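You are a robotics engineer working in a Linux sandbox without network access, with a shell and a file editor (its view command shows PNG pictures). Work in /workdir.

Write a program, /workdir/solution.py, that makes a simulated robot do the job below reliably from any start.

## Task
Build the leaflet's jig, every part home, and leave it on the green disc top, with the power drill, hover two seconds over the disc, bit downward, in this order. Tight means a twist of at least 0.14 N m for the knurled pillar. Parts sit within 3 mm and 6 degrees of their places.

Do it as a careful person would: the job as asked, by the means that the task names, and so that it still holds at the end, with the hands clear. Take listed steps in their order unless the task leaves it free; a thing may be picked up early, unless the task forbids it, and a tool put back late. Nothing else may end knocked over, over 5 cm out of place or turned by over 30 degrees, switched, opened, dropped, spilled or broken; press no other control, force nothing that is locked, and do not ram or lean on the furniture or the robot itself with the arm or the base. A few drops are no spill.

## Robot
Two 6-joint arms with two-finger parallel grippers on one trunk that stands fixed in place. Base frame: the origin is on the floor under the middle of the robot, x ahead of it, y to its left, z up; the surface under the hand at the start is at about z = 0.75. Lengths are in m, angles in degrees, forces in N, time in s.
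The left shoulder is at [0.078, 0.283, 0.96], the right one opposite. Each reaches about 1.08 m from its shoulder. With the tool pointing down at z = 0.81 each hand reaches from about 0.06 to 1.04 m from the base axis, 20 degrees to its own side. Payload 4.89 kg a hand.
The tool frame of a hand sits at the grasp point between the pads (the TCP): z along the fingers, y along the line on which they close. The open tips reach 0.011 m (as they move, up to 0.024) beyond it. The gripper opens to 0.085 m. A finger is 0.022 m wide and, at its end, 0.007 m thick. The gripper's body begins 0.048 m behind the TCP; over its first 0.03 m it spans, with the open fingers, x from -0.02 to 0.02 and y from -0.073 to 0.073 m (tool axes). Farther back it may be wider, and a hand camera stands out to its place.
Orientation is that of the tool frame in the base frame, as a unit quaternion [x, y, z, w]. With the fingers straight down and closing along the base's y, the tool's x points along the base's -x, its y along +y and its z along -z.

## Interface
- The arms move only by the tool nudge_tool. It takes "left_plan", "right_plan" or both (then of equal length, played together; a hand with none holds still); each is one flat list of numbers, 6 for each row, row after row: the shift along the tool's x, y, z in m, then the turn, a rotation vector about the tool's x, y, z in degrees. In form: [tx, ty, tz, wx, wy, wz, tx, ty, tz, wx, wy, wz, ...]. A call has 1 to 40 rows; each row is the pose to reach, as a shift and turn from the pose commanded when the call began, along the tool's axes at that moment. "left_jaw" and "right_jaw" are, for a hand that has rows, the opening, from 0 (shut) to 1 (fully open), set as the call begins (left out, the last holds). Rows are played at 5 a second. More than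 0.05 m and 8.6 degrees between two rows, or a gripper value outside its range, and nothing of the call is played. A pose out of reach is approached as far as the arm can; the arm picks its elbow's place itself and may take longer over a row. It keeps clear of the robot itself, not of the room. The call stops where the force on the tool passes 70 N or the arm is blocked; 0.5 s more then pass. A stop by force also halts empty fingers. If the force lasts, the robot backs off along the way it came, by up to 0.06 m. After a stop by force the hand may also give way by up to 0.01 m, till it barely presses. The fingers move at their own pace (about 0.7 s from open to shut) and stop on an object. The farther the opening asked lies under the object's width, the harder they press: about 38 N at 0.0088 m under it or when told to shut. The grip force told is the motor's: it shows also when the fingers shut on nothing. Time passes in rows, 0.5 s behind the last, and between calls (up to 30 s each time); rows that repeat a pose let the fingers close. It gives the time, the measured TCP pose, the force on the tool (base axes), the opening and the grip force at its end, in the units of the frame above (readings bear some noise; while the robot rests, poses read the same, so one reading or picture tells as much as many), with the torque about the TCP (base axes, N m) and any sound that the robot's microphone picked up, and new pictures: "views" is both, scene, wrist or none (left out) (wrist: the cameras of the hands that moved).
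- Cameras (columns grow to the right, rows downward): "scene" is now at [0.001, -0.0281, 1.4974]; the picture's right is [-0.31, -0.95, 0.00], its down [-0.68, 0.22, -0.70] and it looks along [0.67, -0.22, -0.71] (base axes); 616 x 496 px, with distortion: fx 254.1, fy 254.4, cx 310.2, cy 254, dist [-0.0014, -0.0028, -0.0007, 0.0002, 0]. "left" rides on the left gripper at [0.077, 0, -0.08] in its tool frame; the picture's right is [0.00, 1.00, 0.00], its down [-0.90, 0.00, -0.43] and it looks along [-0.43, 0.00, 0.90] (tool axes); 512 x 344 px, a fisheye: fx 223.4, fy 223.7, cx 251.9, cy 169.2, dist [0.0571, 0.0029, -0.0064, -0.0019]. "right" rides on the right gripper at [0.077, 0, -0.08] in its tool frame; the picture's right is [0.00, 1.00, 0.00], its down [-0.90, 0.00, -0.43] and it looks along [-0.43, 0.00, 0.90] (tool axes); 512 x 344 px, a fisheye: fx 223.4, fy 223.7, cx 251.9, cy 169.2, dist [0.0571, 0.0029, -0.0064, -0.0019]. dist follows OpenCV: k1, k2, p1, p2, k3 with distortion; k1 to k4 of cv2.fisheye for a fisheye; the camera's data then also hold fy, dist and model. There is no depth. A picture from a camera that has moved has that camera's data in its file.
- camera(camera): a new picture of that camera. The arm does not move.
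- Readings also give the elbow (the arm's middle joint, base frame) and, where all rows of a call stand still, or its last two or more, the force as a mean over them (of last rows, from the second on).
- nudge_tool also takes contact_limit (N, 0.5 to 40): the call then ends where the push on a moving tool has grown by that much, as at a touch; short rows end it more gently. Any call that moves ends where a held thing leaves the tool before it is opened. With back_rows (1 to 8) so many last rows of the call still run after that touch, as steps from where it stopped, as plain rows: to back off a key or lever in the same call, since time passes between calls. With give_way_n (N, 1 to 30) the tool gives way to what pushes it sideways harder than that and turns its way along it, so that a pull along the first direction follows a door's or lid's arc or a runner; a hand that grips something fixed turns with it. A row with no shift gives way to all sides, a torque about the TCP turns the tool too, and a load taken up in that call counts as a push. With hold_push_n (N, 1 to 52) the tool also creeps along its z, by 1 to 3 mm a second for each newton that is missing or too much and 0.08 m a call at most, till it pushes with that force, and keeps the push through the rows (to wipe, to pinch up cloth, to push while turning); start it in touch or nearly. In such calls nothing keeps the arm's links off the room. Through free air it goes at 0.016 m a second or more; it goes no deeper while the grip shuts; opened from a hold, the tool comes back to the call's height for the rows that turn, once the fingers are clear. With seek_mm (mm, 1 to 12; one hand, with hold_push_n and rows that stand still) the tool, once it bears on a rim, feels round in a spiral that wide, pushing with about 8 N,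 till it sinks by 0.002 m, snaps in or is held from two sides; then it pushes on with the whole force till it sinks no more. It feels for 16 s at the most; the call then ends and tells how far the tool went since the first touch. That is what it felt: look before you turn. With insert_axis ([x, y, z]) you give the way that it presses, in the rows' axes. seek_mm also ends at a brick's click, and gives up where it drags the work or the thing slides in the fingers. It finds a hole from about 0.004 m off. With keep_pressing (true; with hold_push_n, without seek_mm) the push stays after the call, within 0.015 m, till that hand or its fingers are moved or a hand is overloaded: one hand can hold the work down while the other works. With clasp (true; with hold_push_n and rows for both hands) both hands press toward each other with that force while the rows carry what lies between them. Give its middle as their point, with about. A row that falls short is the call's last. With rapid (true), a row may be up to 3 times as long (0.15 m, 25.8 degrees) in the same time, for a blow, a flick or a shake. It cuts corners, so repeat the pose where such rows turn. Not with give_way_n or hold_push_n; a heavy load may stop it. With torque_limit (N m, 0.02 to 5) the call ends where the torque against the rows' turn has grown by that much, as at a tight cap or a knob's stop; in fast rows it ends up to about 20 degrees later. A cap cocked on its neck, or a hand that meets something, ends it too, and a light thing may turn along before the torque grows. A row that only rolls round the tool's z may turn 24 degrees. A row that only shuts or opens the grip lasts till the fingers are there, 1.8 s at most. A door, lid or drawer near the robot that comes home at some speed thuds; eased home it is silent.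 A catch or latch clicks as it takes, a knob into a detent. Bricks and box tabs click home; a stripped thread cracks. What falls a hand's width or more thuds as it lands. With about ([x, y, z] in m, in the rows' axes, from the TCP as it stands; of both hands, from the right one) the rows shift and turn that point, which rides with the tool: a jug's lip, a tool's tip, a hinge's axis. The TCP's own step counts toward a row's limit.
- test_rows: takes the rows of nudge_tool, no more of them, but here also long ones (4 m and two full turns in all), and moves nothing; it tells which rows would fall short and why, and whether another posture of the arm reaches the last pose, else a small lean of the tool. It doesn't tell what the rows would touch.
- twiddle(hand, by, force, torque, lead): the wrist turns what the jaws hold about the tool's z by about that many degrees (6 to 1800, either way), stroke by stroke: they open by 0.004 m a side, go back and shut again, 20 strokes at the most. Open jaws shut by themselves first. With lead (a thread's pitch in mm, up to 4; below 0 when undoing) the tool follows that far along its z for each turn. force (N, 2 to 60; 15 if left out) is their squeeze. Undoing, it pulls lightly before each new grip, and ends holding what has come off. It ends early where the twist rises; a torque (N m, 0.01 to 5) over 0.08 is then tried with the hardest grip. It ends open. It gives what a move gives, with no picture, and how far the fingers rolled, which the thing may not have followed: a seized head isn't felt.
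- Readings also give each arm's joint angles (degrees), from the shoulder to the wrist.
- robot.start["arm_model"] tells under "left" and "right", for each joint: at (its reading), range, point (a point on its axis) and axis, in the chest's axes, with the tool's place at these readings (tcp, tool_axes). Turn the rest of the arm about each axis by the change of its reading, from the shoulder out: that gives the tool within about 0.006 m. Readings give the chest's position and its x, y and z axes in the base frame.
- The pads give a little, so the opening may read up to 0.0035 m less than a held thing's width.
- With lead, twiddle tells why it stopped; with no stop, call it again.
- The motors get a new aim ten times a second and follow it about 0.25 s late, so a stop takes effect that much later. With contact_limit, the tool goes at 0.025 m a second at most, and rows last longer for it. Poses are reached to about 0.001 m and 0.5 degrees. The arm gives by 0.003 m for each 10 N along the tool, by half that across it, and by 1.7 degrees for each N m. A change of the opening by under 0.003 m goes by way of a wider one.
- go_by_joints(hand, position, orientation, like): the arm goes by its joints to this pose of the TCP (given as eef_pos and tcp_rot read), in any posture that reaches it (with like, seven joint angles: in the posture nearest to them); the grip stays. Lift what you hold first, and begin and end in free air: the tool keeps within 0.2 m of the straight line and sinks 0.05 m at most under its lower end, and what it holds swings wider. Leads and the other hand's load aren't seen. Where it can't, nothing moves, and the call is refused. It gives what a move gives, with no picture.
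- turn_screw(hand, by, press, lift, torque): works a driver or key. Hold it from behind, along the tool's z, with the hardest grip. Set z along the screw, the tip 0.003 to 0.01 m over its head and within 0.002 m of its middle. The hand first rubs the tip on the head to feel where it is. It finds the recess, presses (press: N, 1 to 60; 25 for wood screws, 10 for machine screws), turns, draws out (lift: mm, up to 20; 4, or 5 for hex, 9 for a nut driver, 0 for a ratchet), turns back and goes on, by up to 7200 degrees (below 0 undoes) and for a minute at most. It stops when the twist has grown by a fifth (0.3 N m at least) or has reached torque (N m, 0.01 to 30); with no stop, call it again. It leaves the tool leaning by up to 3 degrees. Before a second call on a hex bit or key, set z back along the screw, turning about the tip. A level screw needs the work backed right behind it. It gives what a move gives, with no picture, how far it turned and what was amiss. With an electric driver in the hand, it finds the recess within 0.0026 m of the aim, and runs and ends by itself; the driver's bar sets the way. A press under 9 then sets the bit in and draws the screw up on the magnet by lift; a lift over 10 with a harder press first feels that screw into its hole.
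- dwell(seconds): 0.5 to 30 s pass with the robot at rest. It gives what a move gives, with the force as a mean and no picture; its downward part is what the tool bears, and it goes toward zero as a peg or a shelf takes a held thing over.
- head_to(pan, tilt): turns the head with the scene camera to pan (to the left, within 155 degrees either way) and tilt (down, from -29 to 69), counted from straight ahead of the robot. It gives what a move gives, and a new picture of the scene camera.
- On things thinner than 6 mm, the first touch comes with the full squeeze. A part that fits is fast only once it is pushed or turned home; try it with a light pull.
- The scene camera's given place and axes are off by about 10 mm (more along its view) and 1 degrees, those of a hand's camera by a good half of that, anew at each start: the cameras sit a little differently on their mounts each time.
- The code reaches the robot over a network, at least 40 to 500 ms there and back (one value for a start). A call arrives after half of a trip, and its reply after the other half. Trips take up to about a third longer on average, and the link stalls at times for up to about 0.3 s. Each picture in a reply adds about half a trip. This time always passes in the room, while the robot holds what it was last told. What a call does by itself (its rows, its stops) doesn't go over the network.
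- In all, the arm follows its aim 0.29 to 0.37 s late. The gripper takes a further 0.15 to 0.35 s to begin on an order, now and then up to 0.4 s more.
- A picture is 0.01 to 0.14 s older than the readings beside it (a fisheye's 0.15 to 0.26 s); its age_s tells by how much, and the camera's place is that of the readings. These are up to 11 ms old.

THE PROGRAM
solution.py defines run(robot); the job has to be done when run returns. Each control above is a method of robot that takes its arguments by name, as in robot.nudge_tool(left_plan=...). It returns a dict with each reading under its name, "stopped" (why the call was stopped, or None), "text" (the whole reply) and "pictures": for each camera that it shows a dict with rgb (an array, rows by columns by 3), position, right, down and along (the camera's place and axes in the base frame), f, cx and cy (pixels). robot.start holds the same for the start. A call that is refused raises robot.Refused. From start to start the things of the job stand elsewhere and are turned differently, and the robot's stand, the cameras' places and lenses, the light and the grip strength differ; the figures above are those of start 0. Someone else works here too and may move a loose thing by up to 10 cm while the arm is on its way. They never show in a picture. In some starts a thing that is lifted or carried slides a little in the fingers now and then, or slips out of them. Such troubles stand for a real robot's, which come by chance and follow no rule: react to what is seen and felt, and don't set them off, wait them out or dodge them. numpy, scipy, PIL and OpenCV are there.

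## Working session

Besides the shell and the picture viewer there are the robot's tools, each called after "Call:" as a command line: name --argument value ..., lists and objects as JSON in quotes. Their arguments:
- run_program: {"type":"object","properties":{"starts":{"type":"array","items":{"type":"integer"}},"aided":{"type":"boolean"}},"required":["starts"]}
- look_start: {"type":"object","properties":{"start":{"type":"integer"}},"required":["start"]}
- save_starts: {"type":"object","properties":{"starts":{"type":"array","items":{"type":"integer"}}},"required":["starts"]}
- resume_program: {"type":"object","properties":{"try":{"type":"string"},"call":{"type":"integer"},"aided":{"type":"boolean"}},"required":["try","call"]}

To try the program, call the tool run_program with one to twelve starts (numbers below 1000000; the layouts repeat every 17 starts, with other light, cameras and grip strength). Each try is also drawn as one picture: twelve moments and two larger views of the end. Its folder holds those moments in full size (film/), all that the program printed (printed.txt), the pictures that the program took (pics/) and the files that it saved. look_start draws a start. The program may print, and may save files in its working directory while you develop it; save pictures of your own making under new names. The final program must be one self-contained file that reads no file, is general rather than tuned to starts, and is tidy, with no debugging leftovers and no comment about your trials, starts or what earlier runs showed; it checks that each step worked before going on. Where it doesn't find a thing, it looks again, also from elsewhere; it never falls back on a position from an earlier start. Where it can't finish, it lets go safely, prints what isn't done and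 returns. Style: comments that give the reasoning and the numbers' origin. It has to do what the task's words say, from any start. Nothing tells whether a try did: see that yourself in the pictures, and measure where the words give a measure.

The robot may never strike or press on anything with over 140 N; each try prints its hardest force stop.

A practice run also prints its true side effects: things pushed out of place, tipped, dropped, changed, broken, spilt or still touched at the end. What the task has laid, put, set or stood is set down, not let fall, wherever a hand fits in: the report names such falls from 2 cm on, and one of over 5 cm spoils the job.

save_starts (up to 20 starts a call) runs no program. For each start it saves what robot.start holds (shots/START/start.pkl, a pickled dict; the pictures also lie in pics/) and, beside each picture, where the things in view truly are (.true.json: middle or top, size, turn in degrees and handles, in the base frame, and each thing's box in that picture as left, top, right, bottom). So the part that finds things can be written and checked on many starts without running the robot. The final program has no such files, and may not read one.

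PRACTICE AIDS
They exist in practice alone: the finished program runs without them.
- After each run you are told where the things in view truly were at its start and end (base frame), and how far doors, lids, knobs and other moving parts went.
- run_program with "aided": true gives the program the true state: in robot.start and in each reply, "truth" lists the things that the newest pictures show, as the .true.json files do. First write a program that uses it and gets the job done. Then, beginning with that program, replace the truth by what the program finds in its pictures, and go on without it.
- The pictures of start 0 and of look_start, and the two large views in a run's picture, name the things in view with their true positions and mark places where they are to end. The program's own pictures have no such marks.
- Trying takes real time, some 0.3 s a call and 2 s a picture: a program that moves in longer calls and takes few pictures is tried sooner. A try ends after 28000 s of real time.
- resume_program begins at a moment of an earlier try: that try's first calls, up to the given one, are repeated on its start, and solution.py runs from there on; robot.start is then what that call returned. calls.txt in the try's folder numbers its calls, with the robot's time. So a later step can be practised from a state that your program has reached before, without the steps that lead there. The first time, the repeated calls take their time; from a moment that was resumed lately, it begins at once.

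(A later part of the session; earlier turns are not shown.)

```bash
cd /workdir && cat src/36_jig.py; sed -n 1,270p src/40_job.py
```

```text
# ---------------------------------------------------------------- ways to hold the jig's parts

STROKE = 165  # degrees a stroke: within the last joint's range, and the camera stays off the drill's side
JIG_NAMES = ("base", "bridge", "board")


def grip_height(part):
    """Of the TCP over the part's foot: the tips end 0.002 over the gripped step's lower edge."""
    return part.steps[1][0] + 0.002 + TIPS


def plan_part_grip(arm, part, lie, skip):
    """The clearest grip from above on a standing part, and the opening for it; or None."""
    place = lie.middle + UP * (grip_height(part) - part.middle)
    for opening in (0.046, 0.034):
        def gap(yaw):
            return min(arm.gap([(place + UP * 0.05, tool(yaw)), (place, tool(yaw))], opening, skip), 0.015)
        yaw = max((0, -30, 30, -60, 60, -90, 90), key=gap)
        if gap(yaw) > 0.002:
            return (place, tool(yaw)), opening
    return None


def fingertip_way(arm, point, yaw, lean, flip, width, name):
    """Goals from a fingertip grip up to an upright hand, or None if there is no room.

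    The tips end 0.004 past the point, so at any lean they stay within 0.012 under it.
    """
    def goal(point, lean):
        axes = tool(yaw, lean) @ turn("z", flip)
        return point - axes[:, 2] * (TIPS - 0.004), axes

    grip = goal(point, lean)
    way = [grip, raised(grip, 0.04), goal(at(point, BOARD_Z + 0.06), 0)]
    clear = all(arm.gap(goals, width + 0.013, (name,), slack=0.006) > 0.008 for goals in ([grip], [backed(grip, 0.05)] + way))
    return way if clear else None


def plan_righting(arm, part, lie, name, spots):
    """How to stand a fallen part on one of the spots: (way at the grip, way at the spot, opening), or None.

    The hand leans toward the part's foot to take it and the other way to set it down, by about half of the tilt
    each time. Where that can't be done at once, the part is first laid on its side, across the arm's line.
    """
    tilt, width = tilt_of(lie.axis), 2 * part.steps[1][2]
    yaws = [bearing(-lie.axis)] if tilt < 172 else range(0, 360, 45)
    point = lie.middle + UP * max(0.0125 - extent(part, lie.axis), 0)
    # (point, width, yaw, lean, flip, the same lean at the spot, the point's height there, the yaws there)
    options = [(point, width, yaw, (tilt - end) / 2 + off, flip, (end - tilt) / 2 + off, height, ends)
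               for end, height, ends in ((0, part.middle, range(0, 360, 30)), (90, 0.0125, (60, -60)))
               for off, flip, yaw in itertools.product((0, 10, -10, 20, -20, 30, -30, 45, -45), (180, 0), yaws)]
    # With no room beside its flanks, it is taken by its ends or askew; the fingers then turn it as they shut.
    for yaw in yaws[0] + np.array([0, 20, -20, 45, -45, 70, -70]):
        ahead, behind = (extent(part, lie.axis, heading(yaw) * side) for side in (1, -1))
        between = point + heading(yaw) * (ahead - behind) / 2 - UP * 0.004
        options += [(between, ahead + behind, yaw + 90, 0, flip, 0, 0.009, (150, 30)) for flip in (0, 180)]
    for point, width, yaw, lean, flip, end_lean, height, ends in options:
        take = max(abs(lean), abs(end_lean)) < 66 and fingertip_way(arm, point, yaw, lean, flip, width, name)
        for spot, end_yaw in itertools.product(spots, sorted(ends, key=lambda y: abs(wrap(y - yaw)))) if take else ():
            put = fingertip_way(arm, spot + UP * height, end_yaw, end_lean, flip, width, name)
            if put:
                return take, put, width + 0.013
    return None


def plate_grip(plate, pose, yaw, lean=0):
    """Across the plate's middle, the tips 0.002 over its support."""
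    c, s, _ = heading(lean)
    return pose.place + UP * (0.002 - plate.thick + finger_reach(plate.width) * c + 0.011 * s), tool(yaw, lean)


def plan_plate_grip(arm, plate, pose, leans=(0,)):
    """The most upright clear grip as (yaw, lean), or None."""
    for lean, yaw in itertools.product(leans, (arm.handy(pose.yaw), arm.handy(pose.yaw) + 180)):
        grip = plate_grip(plate, pose, yaw, lean)
        if arm.gap([backed(grip, 0.04), grip, raised(grip, 0.035)], plate.width + 0.02, JIG_NAMES + ("table",)) > 0.01:
            return yaw, lean
    return None


def plan_strokes(arm, hole):
    """The clearest range for the wrist's strokes over a hole: (clearance, the yaw at which they begin)."""
    def gap(yaw):
        goals = [(hole + UP * z, tool(yaw - STROKE * t)) for z, t in ((0.06, 0), (0.03, 0), (0.03, 0.5), (0.03, 1))]
        return min(arm.gap(goals, 0.036, JIG_NAMES), 0.03)
    return max(((gap(yaw), yaw) for yaw in (30, 45, 15, 60, 0, 75, 90)), key=lambda pair: pair[0])


def hole_of(plate, pose, index):
    return within(pose, (plate.holes[index][0], 0, 0))


def plan_site(arm, base, board):
    """Where to build: where the base lies, unless the drill's bit hangs in the wrist's way there."""
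    def gap(pose):
        return min(plan_strokes(arm, hole_of(BASE, pose, index))[0] for index in (0, 3))

    if gap(base) > 0.018:
        return base
    yaw = base.yaw + wrap(board.yaw + 90 - base.yaw, 180)
    sites = [Pose(within(board, (x, y, BASE.thick)), yaw) for x in (0.075, 0.063, -0.06) for y in (0, 0.015, 0.03, 0.045, 0.06)]
    sites = [s for s in sites if arm.room.gap(balls_of(s, PLATE_SHAPE[BASE]), ("base", "board", "table")) > 0.018]
    return max([base] + sites, key=lambda s: min(gap(s), 0.025))


def plan_handover(left, right, board):
    """A pose on the board where the left hand can set the jig down and the right hand can take it, or None."""
    for lean, (x, y) in itertools.product((0, 10, 20), ((-0.04, -0.05), (-0.04, 0.0), (0.0, -0.05), (-0.04, 0.05))):
        place = within(board, (x, y, BASE.thick))
        pose = Pose(place, bearing(place - right.root) - 8)
        if plan_plate_grip(left, BASE, pose) and plan_plate_grip(right, BASE, pose, (lean,)):
            return pose
    return None


# ---------------------------------------------------------------- the job

TRIES = 6  # of each step


class Job:
    def __init__(self, robot):
        self.robot, self.room = robot, Room()
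        self.left, self.right = Hand(robot, "left", self.room), Hand(robot, "right", self.room)
        self.board = self.drill = self.drill_home = None
        self.plates = {}  # plate: pose
        self.fitted = set()  # (part, hole) for what has been let go in its hole
        self.bridged = False
        self.unsure = False  # about where the loose parts are

    def attempt(self, step, *args):
        """Every step begins with empty hands and a look, so after a mishap it can begin again."""
        for _ in range(TRIES):
            try:
                step(*args)
                return True
            except Trouble as why:
                print(f"{step.__name__.replace('_', ' ')}: {why}")
                self.recover()
        return False

    def recover(self):
        self.unsure = True
        for hand in (self.left, self.right):
            for _ in range(3):
                try:
                    hand.withdraw()
                    break
                except Trouble as why:
                    print(f"drawing back: {why}")
            if hand.lost:
                self.note_fall(*hand.lost)
                hand.lost = None

    def note_fall(self, name, place):
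        """What fell is sought under the place where the hand lost it."""
        place = at(place, self.floor(place))
        if name == "drill":
            self.note_drill(Pose(place, self.drill.yaw))
        for plate in (plate for plate in (BASE, BRIDGE) if plate.name == name):
            self.note(plate, Pose(place + UP * plate.thick, self.plates[plate].yaw))

    def park(self, hand):
        goal = np.array([0.42, 0.52 * hand.outward, 1.2]), DOWN
        if np.linalg.norm(goal[0] - hand.place) > 0.05:
            hand.travel(goal)

    def floor(self, place):
        if apart(place, self.room.disc) < DISC_RADIUS:
            return DISC_Z
        return BOARD_Z if on_board(self.board, place) else TABLE_Z

    def note(self, plate, pose):
        """Once the bridge is on, the two plates' poses go together."""
        poses = {plate: pose}
        if self.bridged:
            base = pose.place - UP * BRIDGE_UP * (plate is BRIDGE)
            poses = {BASE: Pose(base, pose.yaw), BRIDGE: Pose(base + UP * BRIDGE_UP, pose.yaw)}
            self.room.things.pop("bridge", None)
        self.plates.update(poses)
        plate = BASE if self.bridged else plate
        self.room.things[plate.name] = self.plates[plate], JIG_SHAPE if plate is BASE and self.fitted else PLATE_SHAPE[plate]

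    def note_drill(self, pose):
        self.drill = pose
        self.room.things["drill"] = pose, DRILL_SHAPE

    def note_part(self, name, lie):
        self.room.things[name] = Pose(lie.middle, 0), PART_SHAPE

    # ------------------------------------------------------------ finding things

    def survey(self):
        # Till the drill is found, the hands stay above its height everywhere over the table.
        self.room.things = {"unseen": (Pose(np.array([0.9, 0.0, TABLE_Z]), 0), (((0, 0, 0), (0.5, 1.0, 0.25), 0),))}
        self.plates = {}
        first = [View(picture) for picture in self.robot.start["pictures"].values()]
        self.find_disc(first)
        near = self.find_plates(first)
        self.park(self.left)
        right = [self.right.look_at(near, (0.36, 0.42, 0.5, 0.6), (bearing(near - self.right.root) + off,), (15, 30, 40))
                 for off in (-35, 35)]
        self.park(self.right)
        # The loose parts lie before the board and beside it; the drill stands behind it, toward the disc.
        views = self.overview(near + (-0.11, 0, 0), 0.37)
        views += filter(None, [self.left.look_at(near + (0.19, -0.18, 0.12), (0.36, 0.42, 0.5), (yaw,), (20, 35), sight=25)
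                               for yaw in (-10, -50)])
        self.calibrate(self.left, views)
        self.board = spot_board(views, self.plates[BRIDGE].place)
        if self.board is None:
            raise Trouble("the board is not in sight")
        self.room.things["board"] = self.board, BOARD_SHAPE
        self.balance(self.left, views)
        self.note_drill(spot_drill(views, TABLE_Z) or self.search_drill(self.left, near + (0.19, -0.18, -0.03), -25))
        del self.room.things["unseen"]
        self.note_loose(views[:3])
        # Near pictures with the wrist rolled either way tell the camera's shift from its tilt.
        views += filter(None, [self.left.look_at(self.plates[BRIDGE].place, (0.17, 0.21, 0.27, 0.36), yaws, (0,), (0.0, 0.05))
                               for yaws in ((-85, -60), (45, 25))])
        self.calibrate(self.left, views)
        right = list(filter(None, right))
        self.calibrate(self.right, right, known=True)
        self.balance(self.right, right)

    def overview(self, middle, distance):
        return list(filter(None, [self.left.look_at(middle + (0, y, 0), distance + np.array([0, 0.05, 0.12]), (0, -30))
                                  for y in (0.08, -0.08, -0.22)]))

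    def find_disc(self, first):
        for target in (spot_disc(first)[0], (0.7, -0.45, DISC_Z), (0.7, -0.15, DISC_Z), (0.55, -0.7, DISC_Z)):
            views = [self.right.look_at(np.array(target), (0.34, 0.42, 0.5), (yaw,), sight=25) for yaw in (-20, 20)]
            if all(views):
                middle, share = spot_disc(views)
                if share > 0.2:
                    self.room.disc = middle
                    return
        raise Trouble("the disc is not in sight")

    def find_plates(self, first):
        """A rough place between the two plates, from the first pictures or else from a sweep of the left hand."""
        sweep = (self.left.look_at(np.array([x, y, BOARD_Z]), (0.42, 0.5), (0,))
                 for x, y in ((0.7, 0.25), (0.7, 0.0), (0.6, 0.5), (0.9, 0.2)))
        for view in filter(None, itertools.chain(first, sweep)):
            poses = [spot_plate(view, plate, BOARD_Z + plate.thick) for plate in (BASE, BRIDGE)]
            if all(poses) and apart(poses[0].place, poses[1].place) < 0.2:
                return (poses[0].place + poses[1].place) / 2
        raise Trouble("the jig's plates are not in sight")

    def calibrate(self, hand, views, known=False):
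        """Finds how the hand's camera really sits: only then do the plates' edges agree in all its pictures."""
        poses = self.plates or {plate: next(filter(None, (spot_plate(v, plate, BOARD_Z + plate.thick) for v in views)), None)
                                for plate in (BASE, BRIDGE)}
        if not (views and all(poses.values())):
            raise Trouble("the jig's plates are not in sight")
        poses, mount, share = fit_plates(views, poses, hand.mount, known)
        if share < 0.25:
            raise Trouble(f"the {hand.side} camera's pictures of the plates don't agree")
        hand.mount = mount
        for plate, pose in poses.items():
            self.note(plate, Pose(pose.place, wrap(pose.yaw + 90, 180) - 90))

    def balance(self, hand, views):
        hand.balance = white_balance(views[1 % len(views)], self.board)
        for view in views:
            view.balance = hand.balance

    def loose(self, part):
        return [name for name in self.room.things if name.startswith(part.name)]

    def forget(self, part):
        for name in self.loose(part):
            del self.room.things[name]

    def note_loose(self, views, ruled_out=()):
        """Notes where the parts that are still to be fitted seem to be, the likeliest first."""
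        for part in (PILLAR, BUSH):
            self.forget(part)
            taken = list(ruled_out) + [self.hole(*fit) for fit in self.fitted if fit[0] is part]
            found = [place for place in spot_parts(views, part, self.board.place + (-0.05, -0.04, 0), (0.3, 0.4))
                     if all(apart(place, other) > 0.025 for other in taken)]
            for n, place in enumerate(found[:2 - sum(fit[0] is part for fit in self.fitted)]):
                self.note_part(f"{part.name} {n + 1}", Lie(place, UP))
        self.unsure = False

    def find_part(self, part):
        """The name and lie of a loose part. After a mishap, and where none is found, the hand looks round."""
        ruled_out = []
        sweeps = [(-0.08, 0.37), (-0.18, 0.29), (0.02, 0.29), (-0.12, 0.25), (0.12, 0.37)]  # (x from the board, height)
        for sweep in sweeps if self.unsure else [None] + sweeps:
            views = sweep and self.overview(self.board.place + (sweep[0], 0, 0), sweep[1])
            for _ in range(2 if views else 1):
                if views:
                    self.note_loose(views, ruled_out)
                for name in self.loose(part)[:1]:
                    near = self.room.things.pop(name)[0].place
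                    lie = self.inspect(part, near)
                    if lie:
                        self.note_part(name, lie)
                        return name, lie
                    ruled_out.append(near)
        raise Trouble(f"no {part.name} is in sight")

    def inspect(self, part, near):
        """Two near looks, from straight above and aslant, tell how a part lies there, if one does."""
        views = [self.left.look_at(near, (0.17, 0.22, 0.3), yaws, (0,), sight=sight)
                 for yaws, sight in (((0, -45, 45), 0), ((-45, 0, 45, -90), 30))]
        if not all(views):
            return None
        floors = {self.floor(near + 0.02 * heading(yaw)) for yaw in range(0, 360, 60)}
        floors |= {pose.place[2] for plate, pose in self.plates.items()
                   if np.all(abs((near - pose.place) @ turn("z", pose.yaw))[:2] < (plate.length / 2, plate.width / 2))}
        lie, scores = fit_part(views, part, resting(part, near, floors), 0.018)
        if np.mean(scores) < 0.14 or any(apart(lie.middle, self.hole(*fit)) < 0.01 for fit in self.fitted):
            return None
        return lie

    def hole(self, part, index):
        plate = BASE if part is PILLAR else BRIDGE
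        return hole_of(plate, self.plates[plate], index)

    def locate(self, hand, plate, yaws, sides=(0.0, 0.06, -0.06), leans=(0, 15, 30)):
        """Looks at a plate from near by; if it isn't there, from farther off and other sides. Returns the picture."""
        for distances, off in (((0.17, 0.21, 0.27, 0.36), 0), ((0.3, 0.38, 0.45), 40), ((0.38, 0.45), -30)):
            for _ in range(2):  # a plate that is found elsewhere gets another look
                guess = self.plates[plate]
                view = hand.look_at(guess.place, distances, [yaw + off for yaw in yaws], leans, sides)
                pose = view and match_plate(view, plate, guess, (0.0, TABLE_Z - BOARD_Z, BOARD_Z - TABLE_Z))
                if not pose:
                    break
                self.note(plate, pose)
                if apart(pose.place, guess.place) < 0.03 and off == 0:
                    return view
                distances, off = (0.17, 0.21, 0.27, 0.36), 0
        raise Trouble(f"the {plate.name} is not in sight")

    def confirm(self, hand, plate):
        """A last picture from just over a plate, as someone may have moved it meanwhile."""
        pose = match_plate(hand.look(), plate, self.plates[plate], least=0.1)
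        if pose is None or apart(pose.place, self.plates[plate].place) > 0.004:
            raise Trouble(f"the {plate.name} is no longer where it was")

    def search_drill(self, hand, near, facing):
        """Pictures from both sides of the bit show both marks; more are taken till they do."""
        views = []
        for off, distances in ((22, (0.3, 0.36, 0.44)), (-22, (0.3, 0.36, 0.44)), (-50, (0.33, 0.42, 0.5)),
                               (45, (0.33, 0.42, 0.5)), (0, (0.45, 0.55)), (-80, (0.4, 0.5))):
            views += filter(None, [hand.look_at(near + UP * 0.16, distances, (facing + off,), (20, 35), sight=25)])
            for floor in (TABLE_Z, BOARD_Z):
                pose = spot_drill(views, floor)
                if pose and self.floor(pose.place) == floor:
                    return pose
        raise Trouble("the drill is not in sight")

    # ------------------------------------------------------------ taking things

    def take_part(self, part):
        """Grips a loose part from above. One that has fallen over is first stood up."""
        hand = self.left
        name, lie = self.find_part(part)
        for _ in range(4):
            if tilt_of(lie.axis) < 9:
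                plan = plan_part_grip(hand, part, lie, (name, "board" if on_board(self.board, lie.middle) else "table"))
                if plan is None:
                    raise Trouble(f"there is no room to grip the {name}")
                self.approach_part(part, name, lie, *plan)
                hand.grasp(plan[0], name, 2 * part.steps[1][2], 3)
                hand.go(raised(plan[0], 0.05), step=0.02)
                return
            lie = self.inspect(part, self.stand_up(part, name, lie))
            if lie is None:
                break
            self.note_part(name, lie)
        raise Trouble(f"the {name} does not stand")

    def approach_part(self, part, name, lie, grip, opening):
        hand = self.left
        hand.travel(backed(grip, 0.05), opening)
        if PartSight(hand.look(), part).scores(lie, CUBE * 0.0005).max() < 0.08:
            raise Trouble(f"the {name} is no longer where it was")
        hand.go(backed(grip, 0.03), step=0.02)

    def stand_up(self, part, name, lie):
        """Returns where the part was set down: on the board's free front strip, between its holes, if there is room."""
```

```bash
cd /workdir && sed -n 271,540p src/40_job.py; cat dev/wrap.py dev/lg.sh dev/ev.sh dev/vw.py dev/state.py
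```

```text
        hand = self.left
        spots = [within(self.board, (x, y, 0)) for x in (-0.085, -0.055) for y in (0, 0.065, -0.065)]
        spots += [at(within(self.board, (-0.17, y, 0)), TABLE_Z) for y in (0, 0.07, -0.07)]
        spots = [spot for spot in spots if self.room.gap(np.array([[*spot, 0]]), (name, "board", "table")) > 0.025]
        plan = plan_righting(hand, part, lie, name, spots)
        if plan is None:
            raise Trouble(f"there is no room to take the fallen {name}")
        take, put, opening = plan
        self.approach_part(part, name, lie, take[0], opening)
        hand.grasp(take[0], name, 0.03, 3, doubt=0.018)  # any grip on it will do
        hand.go(*take[1:], step=0.02)
        hand.travel(put[2])
        hand.go(put[1])
        hand.set_down(put[0])
        middle = hand.place + hand.axes[:, 2] * (TIPS - 0.004)
        hand.go(backed(hand.now, 0.05), step=0.02)
        return middle

    def take_plate(self, hand, plate, leans=(0,)):
        """Grips a plate across its middle and lifts it clear. Returns the hand's yaw and lean."""
        top = BRIDGE if self.bridged else plate  # the bridge hides most of the base
        self.locate(hand, top, (hand.handy(self.plates[top].yaw), -45 * hand.outward, 0))
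        pose = self.plates[plate]
        style = plan_plate_grip(hand, plate, pose, leans)
        if style is None:
            raise Trouble(f"there is no room to grip the {plate.name}")
        grip = plate_grip(plate, pose, *style)
        hand.travel(backed(grip, 0.05), plate.width + 0.022)
        self.confirm(hand, top)
        hand.go(backed(grip, 0.03), step=0.02)
        hand.grasp(grip, plate.name, plate.width, 6 if self.bridged else 3)
        hand.go(raised(grip, 0.025), step=0.015)
        return style

    def move_base(self, hand, end, leans=(0,)):
        """Carries the base, with all that is on it, to a pose."""
        yaw, lean = self.take_plate(hand, BASE, leans)
        goal = plate_grip(BASE, end, hand.handy(end.yaw), lean)
        hand.travel(raised(goal, 0.025), step=0.03, swing=6.0)
        hand.set_down(goal)
        self.note(BASE, Pose(end.place, self.plates[BASE].yaw + hand.handy(end.yaw) - yaw))
        hand.go(backed(hand.now, 0.05), step=0.02)

    # ------------------------------------------------------------ building the jig

    def enter(self, goal, push):
        """Lowers what the hand holds onto the jig. `goal` has it on the rim. Returns how deep it went in."""
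        hand = self.left
        goal = hand.placing(goal)
        hand.go(raised(goal, 0.01), step=0.015)
        if not hand.feel(-UP * 0.031, 4):
            raise Trouble(f"the {hand.thing} met nothing")
        if goal[0][2] - hand.place[2] < 0.003:
            hand.rest(rows=4, hold_push_n=push, seek_mm=4)
        return goal[0][2] - hand.place[2]

    def over_seat(self, part, index):
        """Looks at a part that was let go in its hole. Returns how far it stands over its seat, None if it is gone."""
        view = self.locate(self.left, BASE if part is PILLAR else BRIDGE, (0, -30, 30, -60), leans=(25, 15))
        height = height_over_seat(view, part, self.hole(part, index))
        if height is None:
            self.fitted.discard((part, index))
        return height

    def fit_pillar(self, index):
        hand, stub = self.left, PILLAR.steps[0][1]
        if (PILLAR, index) not in self.fitted or self.over_seat(PILLAR, index) is None:
            site = plan_site(hand, self.plates[BASE], self.board)
            if site is not self.plates[BASE]:
                self.move_base(hand, site)
            self.take_part(PILLAR)
            self.locate(hand, BASE, (0, -30, -60))
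        hole = self.hole(PILLAR, index)
        gap, yaw = plan_strokes(hand, hole)
        if gap < 0.005:
            raise Trouble("the wrist has no room to turn the pillar")
        # The tips then stay 0.0035 over the base, and the pads cover the knurl from the thread's start to its seat.
        grip = hole + UP * (grip_height(PILLAR) - stub + 0.0015), tool(yaw)
        hand.travel(raised(grip, 0.06), None if hand.thing else 0.04)
        self.confirm(hand, BASE)
        if hand.thing:
            if not 0.003 < self.enter((hole + UP * grip_height(PILLAR), tool(yaw)), 6) < 0.009:
                raise Trouble("the pillar did not find its hole")
            hand.let_go(0.037)
            self.fitted.add((PILLAR, index))
            self.note(BASE, self.plates[BASE])
            hand.go((at(hand.place, grip[0][2]), hand.axes), step=0.01)
        else:
            hand.feel(-UP * 0.06, 6)
        try:
            self.screw(hand.now)
        finally:
            hand.rest(0.04)
            hand.go(raised(hand.now, 0.045), step=0.02)
        height = self.over_seat(PILLAR, index)
        if height is None or height > 0.0025:
            raise Trouble("the pillar is not down on the base")

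    def stroke(self, by, opening, shift, per_row=24, **options):
        """Sets the fingers, shifts along the tool, then rolls the wrist. Tells whether the twist ended it."""
        n = int(np.ceil(abs(by) / per_row))
        rows = [(0, 0, 0, 0, 0, 0)] * 2 + [(0, 0, shift, 0, 0, by * i / n) for i in range(n + 1)]
        stopped = self.left.play(rows, opening, **options)
        if stopped and "torque" not in stopped:
            raise Trouble(f"the left hand was stopped: {stopped}")
        return bool(stopped)

    def screw(self, grip):
        """Runs the pillar down, then tightens it. Pressing on it keeps the loose base from turning along.

        The thread takes four turns. The arm gives 0.3 mm a newton, so 0.0015 presses with 5 N.
        """
        hand = self.left
        for _ in range(14):
            seated = self.stroke(STROKE, 0.0, 0.0015, torque_limit=0.1)
            if not hand.holds(2 * PILLAR.steps[1][2]):
                raise Trouble("the pillar is not between the fingers")
            if not seated:
                self.stroke(-STROKE, 0.036, -0.0015)
                continue
            hand.rest(0.036)
            hand.go(grip, swing=8.5)
            # 0.14 N m is asked for; the rest is for the sensor's noise. A weak grip slips just under the limit.
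            if self.stroke(45, 0.0, 0.003, 2.5, torque_limit=0.2) or hand.twist > 0.17:
                return
            self.stroke(-45, 0.036, -0.003)
        raise Trouble("the pillar does not come tight")

    def fit_bridge(self):
        hand = self.left
        self.forget(PILLAR)
        self.take_plate(hand, BRIDGE)
        hand.go(raised(hand.now, 0.04))
        # The bridge would hide the base from above, so the last look is from beside it.
        self.locate(hand, BASE, (hand.handy(self.plates[BASE].yaw),), (0.07, -0.07))
        base = self.plates[BASE]
        goal = plate_grip(BRIDGE, Pose(base.place + UP * BRIDGE_UP, base.yaw), hand.handy(base.yaw))
        pins = PILLAR.steps[2][1] - PILLAR.steps[2][0]
        hand.travel(raised(goal, pins + 0.025))
        self.enter(raised(goal, pins), 8)
        hand.rest(rows=5, hold_push_n=10)
        if abs(hand.place[2] - hand.placing(goal)[0][2]) > 0.0025:
            raise Trouble("the bridge does not go down over the pins")
        hand.let_go(BRIDGE.width + 0.016)
        self.bridged = True
        self.note(BASE, base)
        hand.go(raised(hand.now, 0.045), step=0.02)

    def fit_bush(self, index):
        hand, shank = self.left, BUSH.steps[0][1]
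        height = self.over_seat(BUSH, index) if (BUSH, index) in self.fitted else None
        if height is None:
            self.take_part(BUSH)
            self.locate(hand, BRIDGE, (hand.handy(self.plates[BRIDGE].yaw), -45, 0))
        goal = self.hole(BUSH, index) + UP * grip_height(BUSH), tool(hand.handy(self.plates[BRIDGE].yaw))
        hand.travel(raised(goal, 0.05), None if hand.thing else 0.036)
        self.confirm(hand, BRIDGE)
        hand.heard = ""
        if hand.thing:
            if self.enter(goal, 8) < 0.003:
                raise Trouble("the bush did not find its hole")
        else:
            hand.feel(UP * (height - shank - 0.05), 6)
            hand.rest(0.0)
        hand.rest(rows=5, hold_push_n=14 if hand.thing else 22)
        # The fingers open before the hand rises: even a light pull unclicks the bush.
        hand.let_go(0.036)
        self.fitted.add((BUSH, index))
        hand.go(raised(hand.now, 0.045), step=0.02)
        height = self.over_seat(BUSH, index)
        if height is None or height > (0.0025 if "snap" in hand.heard else 0.001):
            raise Trouble("the bush did not click in")

    # ------------------------------------------------------------ to the disc

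    def jig_to_disc(self):
        hand, disc, leans = self.right, self.room.disc, (0, 10, 20)
        self.forget(BUSH)
        if not plan_plate_grip(hand, BASE, self.plates[BASE], leans):
            self.park(hand)
            middle = plan_handover(self.left, hand, self.board)
            if middle is None:
                raise Trouble("there is no place for the jig that both hands reach")
            self.move_base(self.left, middle)
        self.park(self.left)
        # 0.085 to the right of the middle, the jig is well on the top and 0.05 clear of the hovering bit.
        along = bearing(disc - hand.root)
        self.move_base(hand, Pose(disc + 0.085 * heading(along - 90) + UP * BASE.thick, along), leans)
        self.locate(hand, BRIDGE, (along, along + 40))

    # ------------------------------------------------------------ the drill

    def locate_drill(self, hand):
        self.park(self.right if hand is self.left else self.left)
        self.note_drill(self.search_drill(hand, self.drill.place, self.drill.yaw + 180))

    def take_drill(self, hand, grip, before, width, mark, lifted):
        hand.travel(before, OPENING)
        if not shows_mark(hand.look(), within(self.drill, mark)):
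            raise Trouble("the drill is no longer where it was")
        hand.go((grip[0] + (before[0] - grip[0]) * 0.5, grip[1]), step=0.02)
        hand.grasp(grip, "drill", width, 16)
        hand.go(lifted, step=0.006)
        hand.rest()
        hand.check()
        if hand.force[2] > -12:  # it weighs 17 N
            raise Trouble("the drill stayed behind")

    def carry_drill(self, end):
        plan = plan_carry((self.left, self.right), self.drill, end)
        if plan:
            self.locate_drill(plan[0])
            plan = plan_carry(plan[:1], self.drill, end)
        if plan is None:
            raise Trouble("the drill is out of reach")
        hand, style = plan
        start, grip, way = self.drill, head_grip(self.drill, *style), carrying(self.drill, end, style)
        self.take_drill(hand, grip, raised(backed(grip, 0.03), 0.05), HEAD_WIDTH, DRILL_MARKS[0], way[0])
        self.drill_home = self.drill_home or start
        hand.go(*way[1:], step=0.02, swing=4.0)
        hand.set_down(head_grip(end, *style))
        self.note_drill(end)
        hand.go(raised(backed(hand.now, 0.03), 0.05), step=0.02)

    def hover_drill(self):
        hand = self.right
        if plan_hover(hand, self.drill)[0] < 0.008:
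            stand = plan_stand(self.left, hand, self.drill, self.board)
            if stand is None:
                raise Trouble("there is no place for the drill that the right hand reaches")
            self.carry_drill(stand)
        self.locate_drill(self.left)
        self.park(self.left)
        gap, side, way = plan_hover(hand, self.drill)
        if gap < 0.008:
            raise Trouble("the right hand has no room to take the drill")
        grip = handle_grip(self.drill, side)
        self.take_drill(hand, grip, backed(grip, 0.08), HANDLE_DEPTH, DRILL_SIDE_MARK * (1, side, 1), way[0])
        hand.go(*way[1:3], step=0.03, swing=5.0)
        hand.go(way[3], step=0.015)
        hand.read(self.robot.dwell(seconds=3))
        hand.check()
        hand.put_back()
        hand.go(backed(hand.now, 0.08), step=0.02)

    def return_drill(self):
        if self.drill_home:
            self.carry_drill(self.drill_home)

    def clear_hands(self):
        self.park(self.left)
        self.park(self.right)


def run(robot):
    job = Job(robot)
    steps = [(job.survey,), (job.fit_pillar, 0), (job.fit_pillar, 3), (job.fit_bridge,), (job.fit_bush, 1),
             (job.fit_bush, 2), (job.jig_to_disc,), (job.hover_drill,)]
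    while steps and job.attempt(*steps[0]):
        steps.pop(0)
    steps += [(step,) for step in (job.return_drill, job.clear_hands) if not job.attempt(step)]
    if steps:
        print("Not done:", ", ".join(step[0].__name__.replace("_", " ") for step in steps))


# ==== development logging (not part of the final program)
import pickle as _pickle, sys as _sys, time as _time, traceback as _tb
_SHARES = []
_LOG, _VIEWS, _TRUTH, _ERR = [], [], {}, []
def _r(v, n=4): return np.round(np.asarray(v, float), n).tolist()
def _who():
    names = [f.name for f in _tb.extract_stack() if f.name not in ('<module>', '<listcomp>', '<genexpr>', 'run', '_run', 'attempt', '_who', '_log') and not f.name.startswith('_')]
    return '/'.join(names[-5:])
def _log(s): _LOG.append(s)
def _truth(o):
    for t in o.get('truth') or []:
        if 'centre' not in t or 'tilt' not in t or 'disc' in t['name']: continue
        seen = _TRUTH.setdefault(t['name'], [])
        key = (*t['centre'], t['yaw'] if 'jig' in t['name'] or 'power' in t['name'] else 0, t['tilt'])
        if key not in seen[-3:]:
            seen.append(key); _log(f"        TRUE {t['name']} {t['centre']} yaw {t['yaw']} tilt {t['tilt']}")
_play, _look = Hand.play, Hand.look
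def _play2(self, rows, opening=None, **k):
    meant = self.aim[0] + self.aim[1] @ rows[-1][:3]
    out = _play(self, rows, opening, **k); o = self.reply
    if not out and 'hold_push_n' not in k: _ERR.append((np.linalg.norm(rows[-1][:3]), *(self.place - meant)))
    known = ('time_s', 'left_', 'right_', 'chest', 'head pan', 'left joints', 'right joints', 'truth')
    extra = [l[:200] for l in o['text'].split('\n') if l and not l.startswith(known)]
    tilt = np.degrees(np.arccos(np.clip(-self.axes[2, 2], -1, 1)))
    _log(f"{o['time_s']:.1f} {self.side[0]} {_who()} n={len(rows)} {'' if opening is None else round(opening,3)}{k or ''} p={_r(self.place)} yaw={bearing(self.axes[:,1])-90:.1f} lean={tilt:.1f} F={_r(self.force,1)} T={o[self.side+'_ft_torque']} w={self.width} g={o[self.side+'_grasp_force']} {extra or ''}")
    return out
def _look2(self):
    o = self.robot.camera(camera=self.side)
    _VIEWS.append(dict(who=_who(), side=self.side, pic=o['pictures'][self.side], mount=self.mount, balance=self.balance, width=self.width, place=self.place, axes=self.axes, truth=o.get('truth'), time=o.get('time_s')))
    _log(f"      view {len(_VIEWS)-1} {_who()}"); _truth(o)
    return View(o['pictures'][self.side], self.mount, self.balance, self.width)
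Hand.play, Hand.look = _play2, _look2
def _spy(name, show):
    f = globals()[name]
    def _g(*a, **k):
        out = f(*a, **k)
        if name == 'fit_plates' and len(a) < 3: _SHARES.append(round(float(out[2]), 2)); return out
        _log(f"      {name} {show(out)} {_SHARES or ''}"); _SHARES.clear(); return out
    globals()[name] = _g
_pose = lambda p: p and f"{_r(p.place)} {p.yaw:.1f}"
_spy('fit_plates', lambda o: f"{[(p.name, _pose(q)) for p, q in o[0].items()]} {_r(o[1]) or ''} share {o[2]:.2f}")
_spy('fit_part', lambda o: f"{_r(o[0].middle)} tilt {tilt_of(o[0].axis):.0f} az {bearing(o[0].axis):.0f} {_r(o[1], 2)}")
_spy('height_over_seat', lambda o: o if o is None else round(o * 1000, 1)); _spy('match_plate', _pose); _spy('shows_mark', str)
_spy('spot_drill', _pose); _spy('spot_board', _pose)
_spy('spot_disc', lambda o: f"{_r(o[0])} {o[1]:.2f}")
_spy('spot_parts', lambda o: [_r(p[:2], 3) for p in o[:4]])
_scores = PartSight.scores
def _scores2(self, lie, shifts):
    out = _scores(self, lie, shifts)
    who = _sys._getframe(1).f_code.co_name
    if who in ('approach_part', 'height_over_seat'): _log(f"      score {who} {out.max():.2f}")
    return out
PartSight.scores = _scores2
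_attempt = Job.attempt
def _attempt2(self, step, *a):
    t = max(self.left.reply['time_s'], self.right.reply['time_s'])
    _log(f"==== {step.__name__} {a} t={t}")
    _STATES.append((step.__name__, repr(a), t, _CALLS[0], repr(_plain({k: v for k, v in vars(self).items() if k not in ('robot', 'left', 'right', 'room')})), repr(_plain(vars(self.room))),
        [repr(_plain({k: v for k, v in vars(h).items() if k not in ('robot', 'room', 'reply')})) for h in (self.left, self.right)]))
    return _attempt(self, step, *a)
_STATES, _CALLS = [], [0]
class _Code(str):
    def __repr__(self): return str(self)
def _plain(v):
    for n in ('BASE', 'BRIDGE', 'PILLAR', 'BUSH'):
        if v is globals()[n]: return _Code(n)
    if isinstance(v, np.ndarray): return _Code(f"np.array({v.tolist()}).reshape({v.shape})")
    if isinstance(v, np.generic): return v.item()
    if hasattr(v, '_fields'): return _Code(f"{type(v).__name__}(*{[_plain(x) for x in v]!r})")
    if isinstance(v, dict): return {_plain(k): _plain(x) for k, x in v.items()}
    if isinstance(v, (list, tuple, set)): return type(v)(_plain(x) for x in v)
    return v
class _Counting:
    def __init__(self, robot): self._r = robot
    def __getattr__(self, n):
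        f = getattr(self._r, n)
        if n in ('start', 'Refused'): return f
        def g(**k):
            _CALLS[0] += 1; return f(**k)
        return g
Job.attempt = _attempt2
_print = print
def print(*a):
    _print(*a); _log('!!!! ' + ' '.join(map(str, a)))
_run = run
def run(robot):
    try: _run(_Counting(robot))
    finally:
        np.save('err.npy', np.array(_ERR)); open('log.txt', 'w').write('\n'.join(_LOG) + '\n'); _pickle.dump(_VIEWS, open('views.pkl', 'wb')); _pickle.dump(_STATES, open('states.pkl', 'wb'))
#!/bin/bash
# lg.sh RUN FROM_PATTERN N : compact view of a log
f=$(ls -d /workdir/runs/$1*|head -1)/log.txt
awk -v p="$2" 'index($0,p){s=1} s' $f | sed -E 's#[a-z_]+/([a-z_]+/[a-z_]+ n=)#\1#; s#[a-z_]+/([a-z_]+/[a-z_]+ n=)#\1#; s#[a-z_]+/([a-z_]+/[a-z_]+ n=)#\1#; s/, /,/g; s/contact_limit/cl/; s/torque_limit/tl/; s/hold_push_n/push/' | grep -v '^      view' | head -${3:-40} | cut -c1-${4:-230}
#!/bin/bash
# ev.sh RUN PATTERN BEFORE AFTER [nth]: log lines round a message
f=$(ls -d /workdir/runs/$1*|head -1)/log.txt
n=$(grep -n -- "$2" $f | sed -n "${5:-1}p" | cut -d: -f1)
sed -n "$((n>$3?n-$3:1)),$((n+$4))p" $f | sed -E 's#[a-z_]+/([a-z_]+/[a-z_]+ n=)#\1#; s#[a-z_]+/([a-z_]+/[a-z_]+ n=)#\1#; s#[a-z_]+/([a-z_]+/[a-z_]+ n=)#\1#; s/, /,/g; s/contact_limit/cl/; s/torque_limit/tl/; s/hold_push_n/push/; s/^ +//; s/(view [0-9]+) .*/\1/; s/stopped in row/row/; s/ \((left|right) hand\)//; s/the force on the tool changed by as much as was asked.*/touch/; s/; the commanded.*//' | cut -c1-${W:-190}
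exec(open('/workdir/dev/data.py').read())
def views(run):
    d=glob.glob(f'/workdir/runs/{run}*')[0]; L=pickle.load(open(d+'/views.pkl','rb'))
    return [View(l['pic'],l['mount'],l['balance'],l['width']) for l in L],L
def bgr(v): return v.raw[...,::-1].astype(np.uint8)
if __name__=='__main__' and len(sys.argv)>2:
    V,L=views(sys.argv[1]); idx=[int(a) for a in sys.argv[4:]]
    mont([bgr(V[i]) for i in idx],'/workdir/pics/m.png',int(sys.argv[2]),float(sys.argv[3]))
exec(open('/workdir/dev/vw.py').read().split("if __name__")[0])
exec(compile(open('/workdir/src/40_job.py').read(),'40_job','exec'))
def state(run,i):
    d=glob.glob(f'/workdir/runs/{run}*')[0]; S=pickle.load(open(d+'/states.pkl','rb'))
    name,a,t,calls,job,room,hands=S[i]
    J=Job.__new__(Job); J.room=Room(); vars(J.room).update(eval(room)); vars(J).update(eval(job))
    for side,h in zip(('left','right'),hands):
        H=Hand.__new__(Hand); vars(H).update(eval(h)); H.room=J.room; setattr(J,side,H)
    return J
```

```bash
cd /workdir && W=230 dev/ev.sh 017_start1 "==== hover_drill" 0 75; ls runs/017_start1 runs/017_start1/film
```

```text
==== hover_drill () t=467.4
471.1 r travel/go n=11  p=[0.4197,-0.5175,1.2033] yaw=-0.3 lean=0.3 F=[0.3,0.7,0.3] T=[0.01,-0.01,-0.03] w=0.0768 g=0.1 
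475.2 l travel/go n=17  p=[0.8708,0.0284,1.0749] yaw=18.1 lean=19.7 F=[-0.3,-0.1,1.5] T=[-0.02,0.0,0.0] w=0.0768 g=0.1 
view 57
TRUE jig board [0.743,0.262,0.76] yaw -90.0 tilt 0
spot_drill None 
spot_drill None 
477.5 l travel/go n=7  p=[0.8775,0.1118,1.0725] yaw=-26.1 lean=19.7 F=[-0.1,0.1,0.8] T=[0.01,0.01,0.0] w=0.0768 g=0.0 
view 58
spot_drill [0.9793,0.0634,0.75] 175.5 
479.1 l travel/go n=4 0.085 p=[0.9403,0.0655,1.0336] yaw=-4.7 lean=24.6 F=[1.0,-0.8,-0.7] T=[0.02,0.01,-0.02] w=0.0849 g=0.0 
view 59
TRUE leaflet [1.262,0.257,0.883] yaw -90.0 tilt 0
shows_mark True 
480.5 l take_drill/go n=3  p=[0.9479,0.0648,0.9959] yaw=-4.7 lean=24.7 F=[0.7,0.2,-0.4] T=[0.0,0.02,0.03] w=0.0849 g=0.0 
483.9 l feel/go n=14 {'cl': 6} p=[0.9555,0.0648,0.9588] yaw=-4.7 lean=24.7 F=[-0.5,1.2,0.2] T=[0.02,0.0,0.0] w=0.0849 g=0.0 
485.8 l grasp/rest n=3 0.0 p=[0.9555,0.0643,0.9593] yaw=-4.6 lean=24.6 F=[-0.5,-1.3,0.2] T=[-0.02,0.0,0.01] w=0.0592 g=21.5 
488.9 l take_drill/go n=8  p=[0.9558,0.0671,0.9953] yaw=-4.6 lean=24.4 F=[-0.1,0.3,-18.1] T=[0.07,0.32,-0.04] w=0.0592 g=21.6 
490.2 l take_drill/rest n=3  p=[0.9558,0.067,0.9953] yaw=-4.6 lean=24.4 F=[-0.1,-0.0,-17.2] T=[0.05,0.3,0.0] w=0.0592 g=21.5 
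495.4 l carry_drill/go n=22  p=[0.6925,0.3181,0.9991] yaw=-48.9 lean=24.6 F=[-0.6,-0.8,-16.6] T=[0.18,0.21,0.01] w=0.0592 g=21.3 
496.5 l set_down/go n=2  p=[0.6936,0.3185,0.9962] yaw=-48.8 lean=24.8 F=[0.1,0.7,-16.1] T=[0.23,0.13,-0.02] w=0.0592 g=20.8 
498.3 l feel/go n=11 {'cl': 16} p=[0.692,0.3186,0.9908] yaw=-49.0 lean=25.4 F=[-0.2,-0.2,-14.5] T=[0.21,-0.05,-0.03] w=0.0592 g=21.8 ["row 6: touch
501.0 l let_go/rest n=3 0.085 p=[0.6921,0.3187,0.9895] yaw=-48.9 lean=24.7 F=[0.1,-0.3,-1.7] T=[0.01,0.0,0.01] w=0.0848 g=0.1 
502.7 l carry_drill/go n=5  p=[0.6867,0.3294,1.0653] yaw=-49.0 lean=24.1 F=[0.7,-0.6,-0.5] T=[0.0,0.01,0.03] w=0.0848 g=0.1 
504.2 l travel/go n=4  p=[0.6079,0.352,1.0941] yaw=-26.9 lean=19.4 F=[0.6,0.5,0.2] T=[0.01,0.03,-0.01] w=0.0848 g=0.2 
view 60
TRUE power drill [0.733,0.266,0.908] yaw 131.0 tilt 180
TRUE drill battery [0.721,0.28,0.796] yaw 131.0 tilt 180
spot_drill None 
spot_drill None 
506.4 l travel/go n=7  p=[0.6722,0.4072,1.0929] yaw=-70.8 lean=19.6 F=[-0.2,-0.3,0.0] T=[0.02,0.0,-0.01] w=0.0848 g=0.1 
view 61
spot_drill None 
spot_drill [0.7342,0.2664,0.77] 129.9 
509.4 l travel/go n=11  p=[0.4205,0.5147,1.2023] yaw=0.1 lean=0.7 F=[-0.9,-0.4,0.6] T=[0.0,0.0,0.01] w=0.0848 g=0.0 
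!!!! hover drill: the right hand has no room to take the drill
512.2 l travel/go n=8  p=[0.6339,0.3201,1.0927] yaw=-28.1 lean=19.3 F=[-0.1,-0.1,-0.4] T=[-0.01,0.02,0.0] w=0.0848 g=0.1 
view 62
spot_drill None 
spot_drill None 
514.5 l travel/go n=7  p=[0.7013,0.3738,1.0929] yaw=-72.0 lean=19.5 F=[0.0,1.2,0.1] T=[0.01,-0.03,0.02] w=0.0848 g=0.1 
view 63
spot_drill None 
spot_drill [0.7345,0.2674,0.77] 130.6 
516.3 l travel/go n=5 0.085 p=[0.7202,0.2814,1.0541] yaw=-49.2 lean=0.9 F=[-0.5,-0.2,0.1] T=[-0.04,-0.01,-0.03] w=0.0848 g=0.1 
view 64
shows_mark True 
517.7 l take_drill/go n=3  p=[0.7205,0.2836,1.014] yaw=-49.2 lean=0.8 F=[-0.8,-1.1,0.7] T=[0.01,0.02,0.0] w=0.0848 g=0.0 
521.4 l feel/go n=15 {'cl': 6} p=[0.721,0.2838,0.9739] yaw=-49.2 lean=0.8 F=[-0.2,0.3,-0.4] T=[-0.01,0.01,-0.02] w=0.0848 g=0.0 
523.8 l grasp/rest n=3 0.0 p=[0.7206,0.2831,0.9745] yaw=-49.3 lean=0.9 F=[-2.5,-1.0,1.5] T=[0.07,0.0,0.02] w=0.0587 g=21.7 
525.5 l take_drill/go n=5  p=[0.7221,0.2831,0.9922] yaw=-49.3 lean=1.3 F=[0.6,-0.6,-17.4] T=[0.17,0.13,-0.01] w=0.0587 g=21.7 
526.8 l take_drill/rest n=3  p=[0.7222,0.2831,0.9923] yaw=-49.3 lean=1.2 F=[-0.1,-0.1,-17.1] T=[0.15,0.15,0.0] w=0.0587 g=21.4 
528.3 l carry_drill/go n=4  p=[0.695,0.3162,0.9927] yaw=-48.8 lean=0.8 F=[0.7,0.2,-17.2] T=[0.17,0.09,-0.02] w=0.0587 g=21.8 
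529.3 l set_down/go n=2  p=[0.694,0.3165,0.9897] yaw=-48.8 lean=0.7 F=[-0.1,-0.1,-17.3] T=[0.14,0.14,0.02] w=0.0587 g=21.3 
531.2 l feel/go n=11 {'cl': 16} p=[0.6926,0.3165,0.9834] yaw=-48.8 lean=0.6 F=[0.1,-1.7,-13.4] T=[0.13,0.06,-0.02] w=0.0587 g=21.7 ["row 7: touch
533.1 l let_go/rest n=3 0.085 p=[0.6924,0.3168,0.9834] yaw=-48.8 lean=0.7 F=[0.1,-0.2,-2.2] T=[-0.01,-0.03,0.02] w=0.0852 g=0.0 
534.8 l carry_drill/go n=5  p=[0.694,0.3166,1.0631] yaw=-48.8 lean=0.7 F=[-0.2,-0.4,0.0] T=[-0.01,0.01,0.01] w=0.0852 g=0.0 
536.5 l travel/go n=5  p=[0.6097,0.3507,1.0929] yaw=-26.8 lean=19.9 F=[0.8,0.3,-0.1] T=[-0.03,0.06,0.01] w=0.0852 g=0.0 
view 65
TRUE power drill [0.732,0.27,0.908] yaw 131.0 tilt 180
TRUE drill battery [0.72,0.284,0.796] yaw 131.0 tilt 180
spot_drill None 
spot_drill None 
538.6 l travel/go n=7  p=[0.6722,0.4081,1.0933] yaw=-70.7 lean=20.1 F=[-0.3,0.8,-0.6] T=[-0.01,0.02,-0.04] w=0.0852 g=0.1 
view 66
spot_drill None 
spot_drill [0.734,0.27,0.77] 130.8 
541.7 l travel/go n=11  p=[0.4191,0.5197,1.2021] yaw=0.0 lean=0.3 F=[0.0,-0.3,-0.1] T=[-0.01,0.05,0.03] w=0.0852 g=0.0 
!!!! hover drill: the right hand has no room to take the drill
544.3 l travel/go n=8  p=[0.6309,0.3232,1.0965] yaw=-27.2 lean=19.8 F=[-0.1,0.6,0.2] T=[0.01,0.01,0.03] w=0.0852 g=0.1 
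view 67
spot_drill None 
spot_drill None 
546.5 l travel/go n=7  p=[0.6991,0.3756,1.092] yaw=-71.1 lean=19.8 F=[0.4,-0.4,-0.2] T=[0.03,-0.01,-0.02] w=0.0852 g=0.0 
view 68
spot_drill None 
runs/017_start1:
calls.txt
err.npy
film
film.png
log.txt
pics
printed.txt
solution.py
states.pkl
views.pkl

runs/017_start1/film:
00_0s.png
01_27s.png
02_58s.png
03_98s.png
04_124s.png
05_161s.png
06_213s.png
07_268s.png
08_336s.png
09_471s.png
10_583s.png
11_709s.png
```

```bash
cd /workdir && python3 dev/vw.py 017_start1 2 1.6 57 59 60 64 && grep -n "no longer where" runs/017_start1/log.txt; cat runs/017_start1/printed.txt | head -30
```

```text
522:!!!! hover drill: the drill is no longer where it was
538:!!!! hover drill: the drill is no longer where it was
jig to disc: the bridge is not in sight
jig to disc: the bridge is not in sight
hover drill: the right hand has no room to take the drill
hover drill: the right hand has no room to take the drill
hover drill: the right hand has no room to take the drill
hover drill: the right hand has no room to take the drill
hover drill: the drill is no longer where it was
hover drill: the drill is no longer where it was
Not done: hover drill
```

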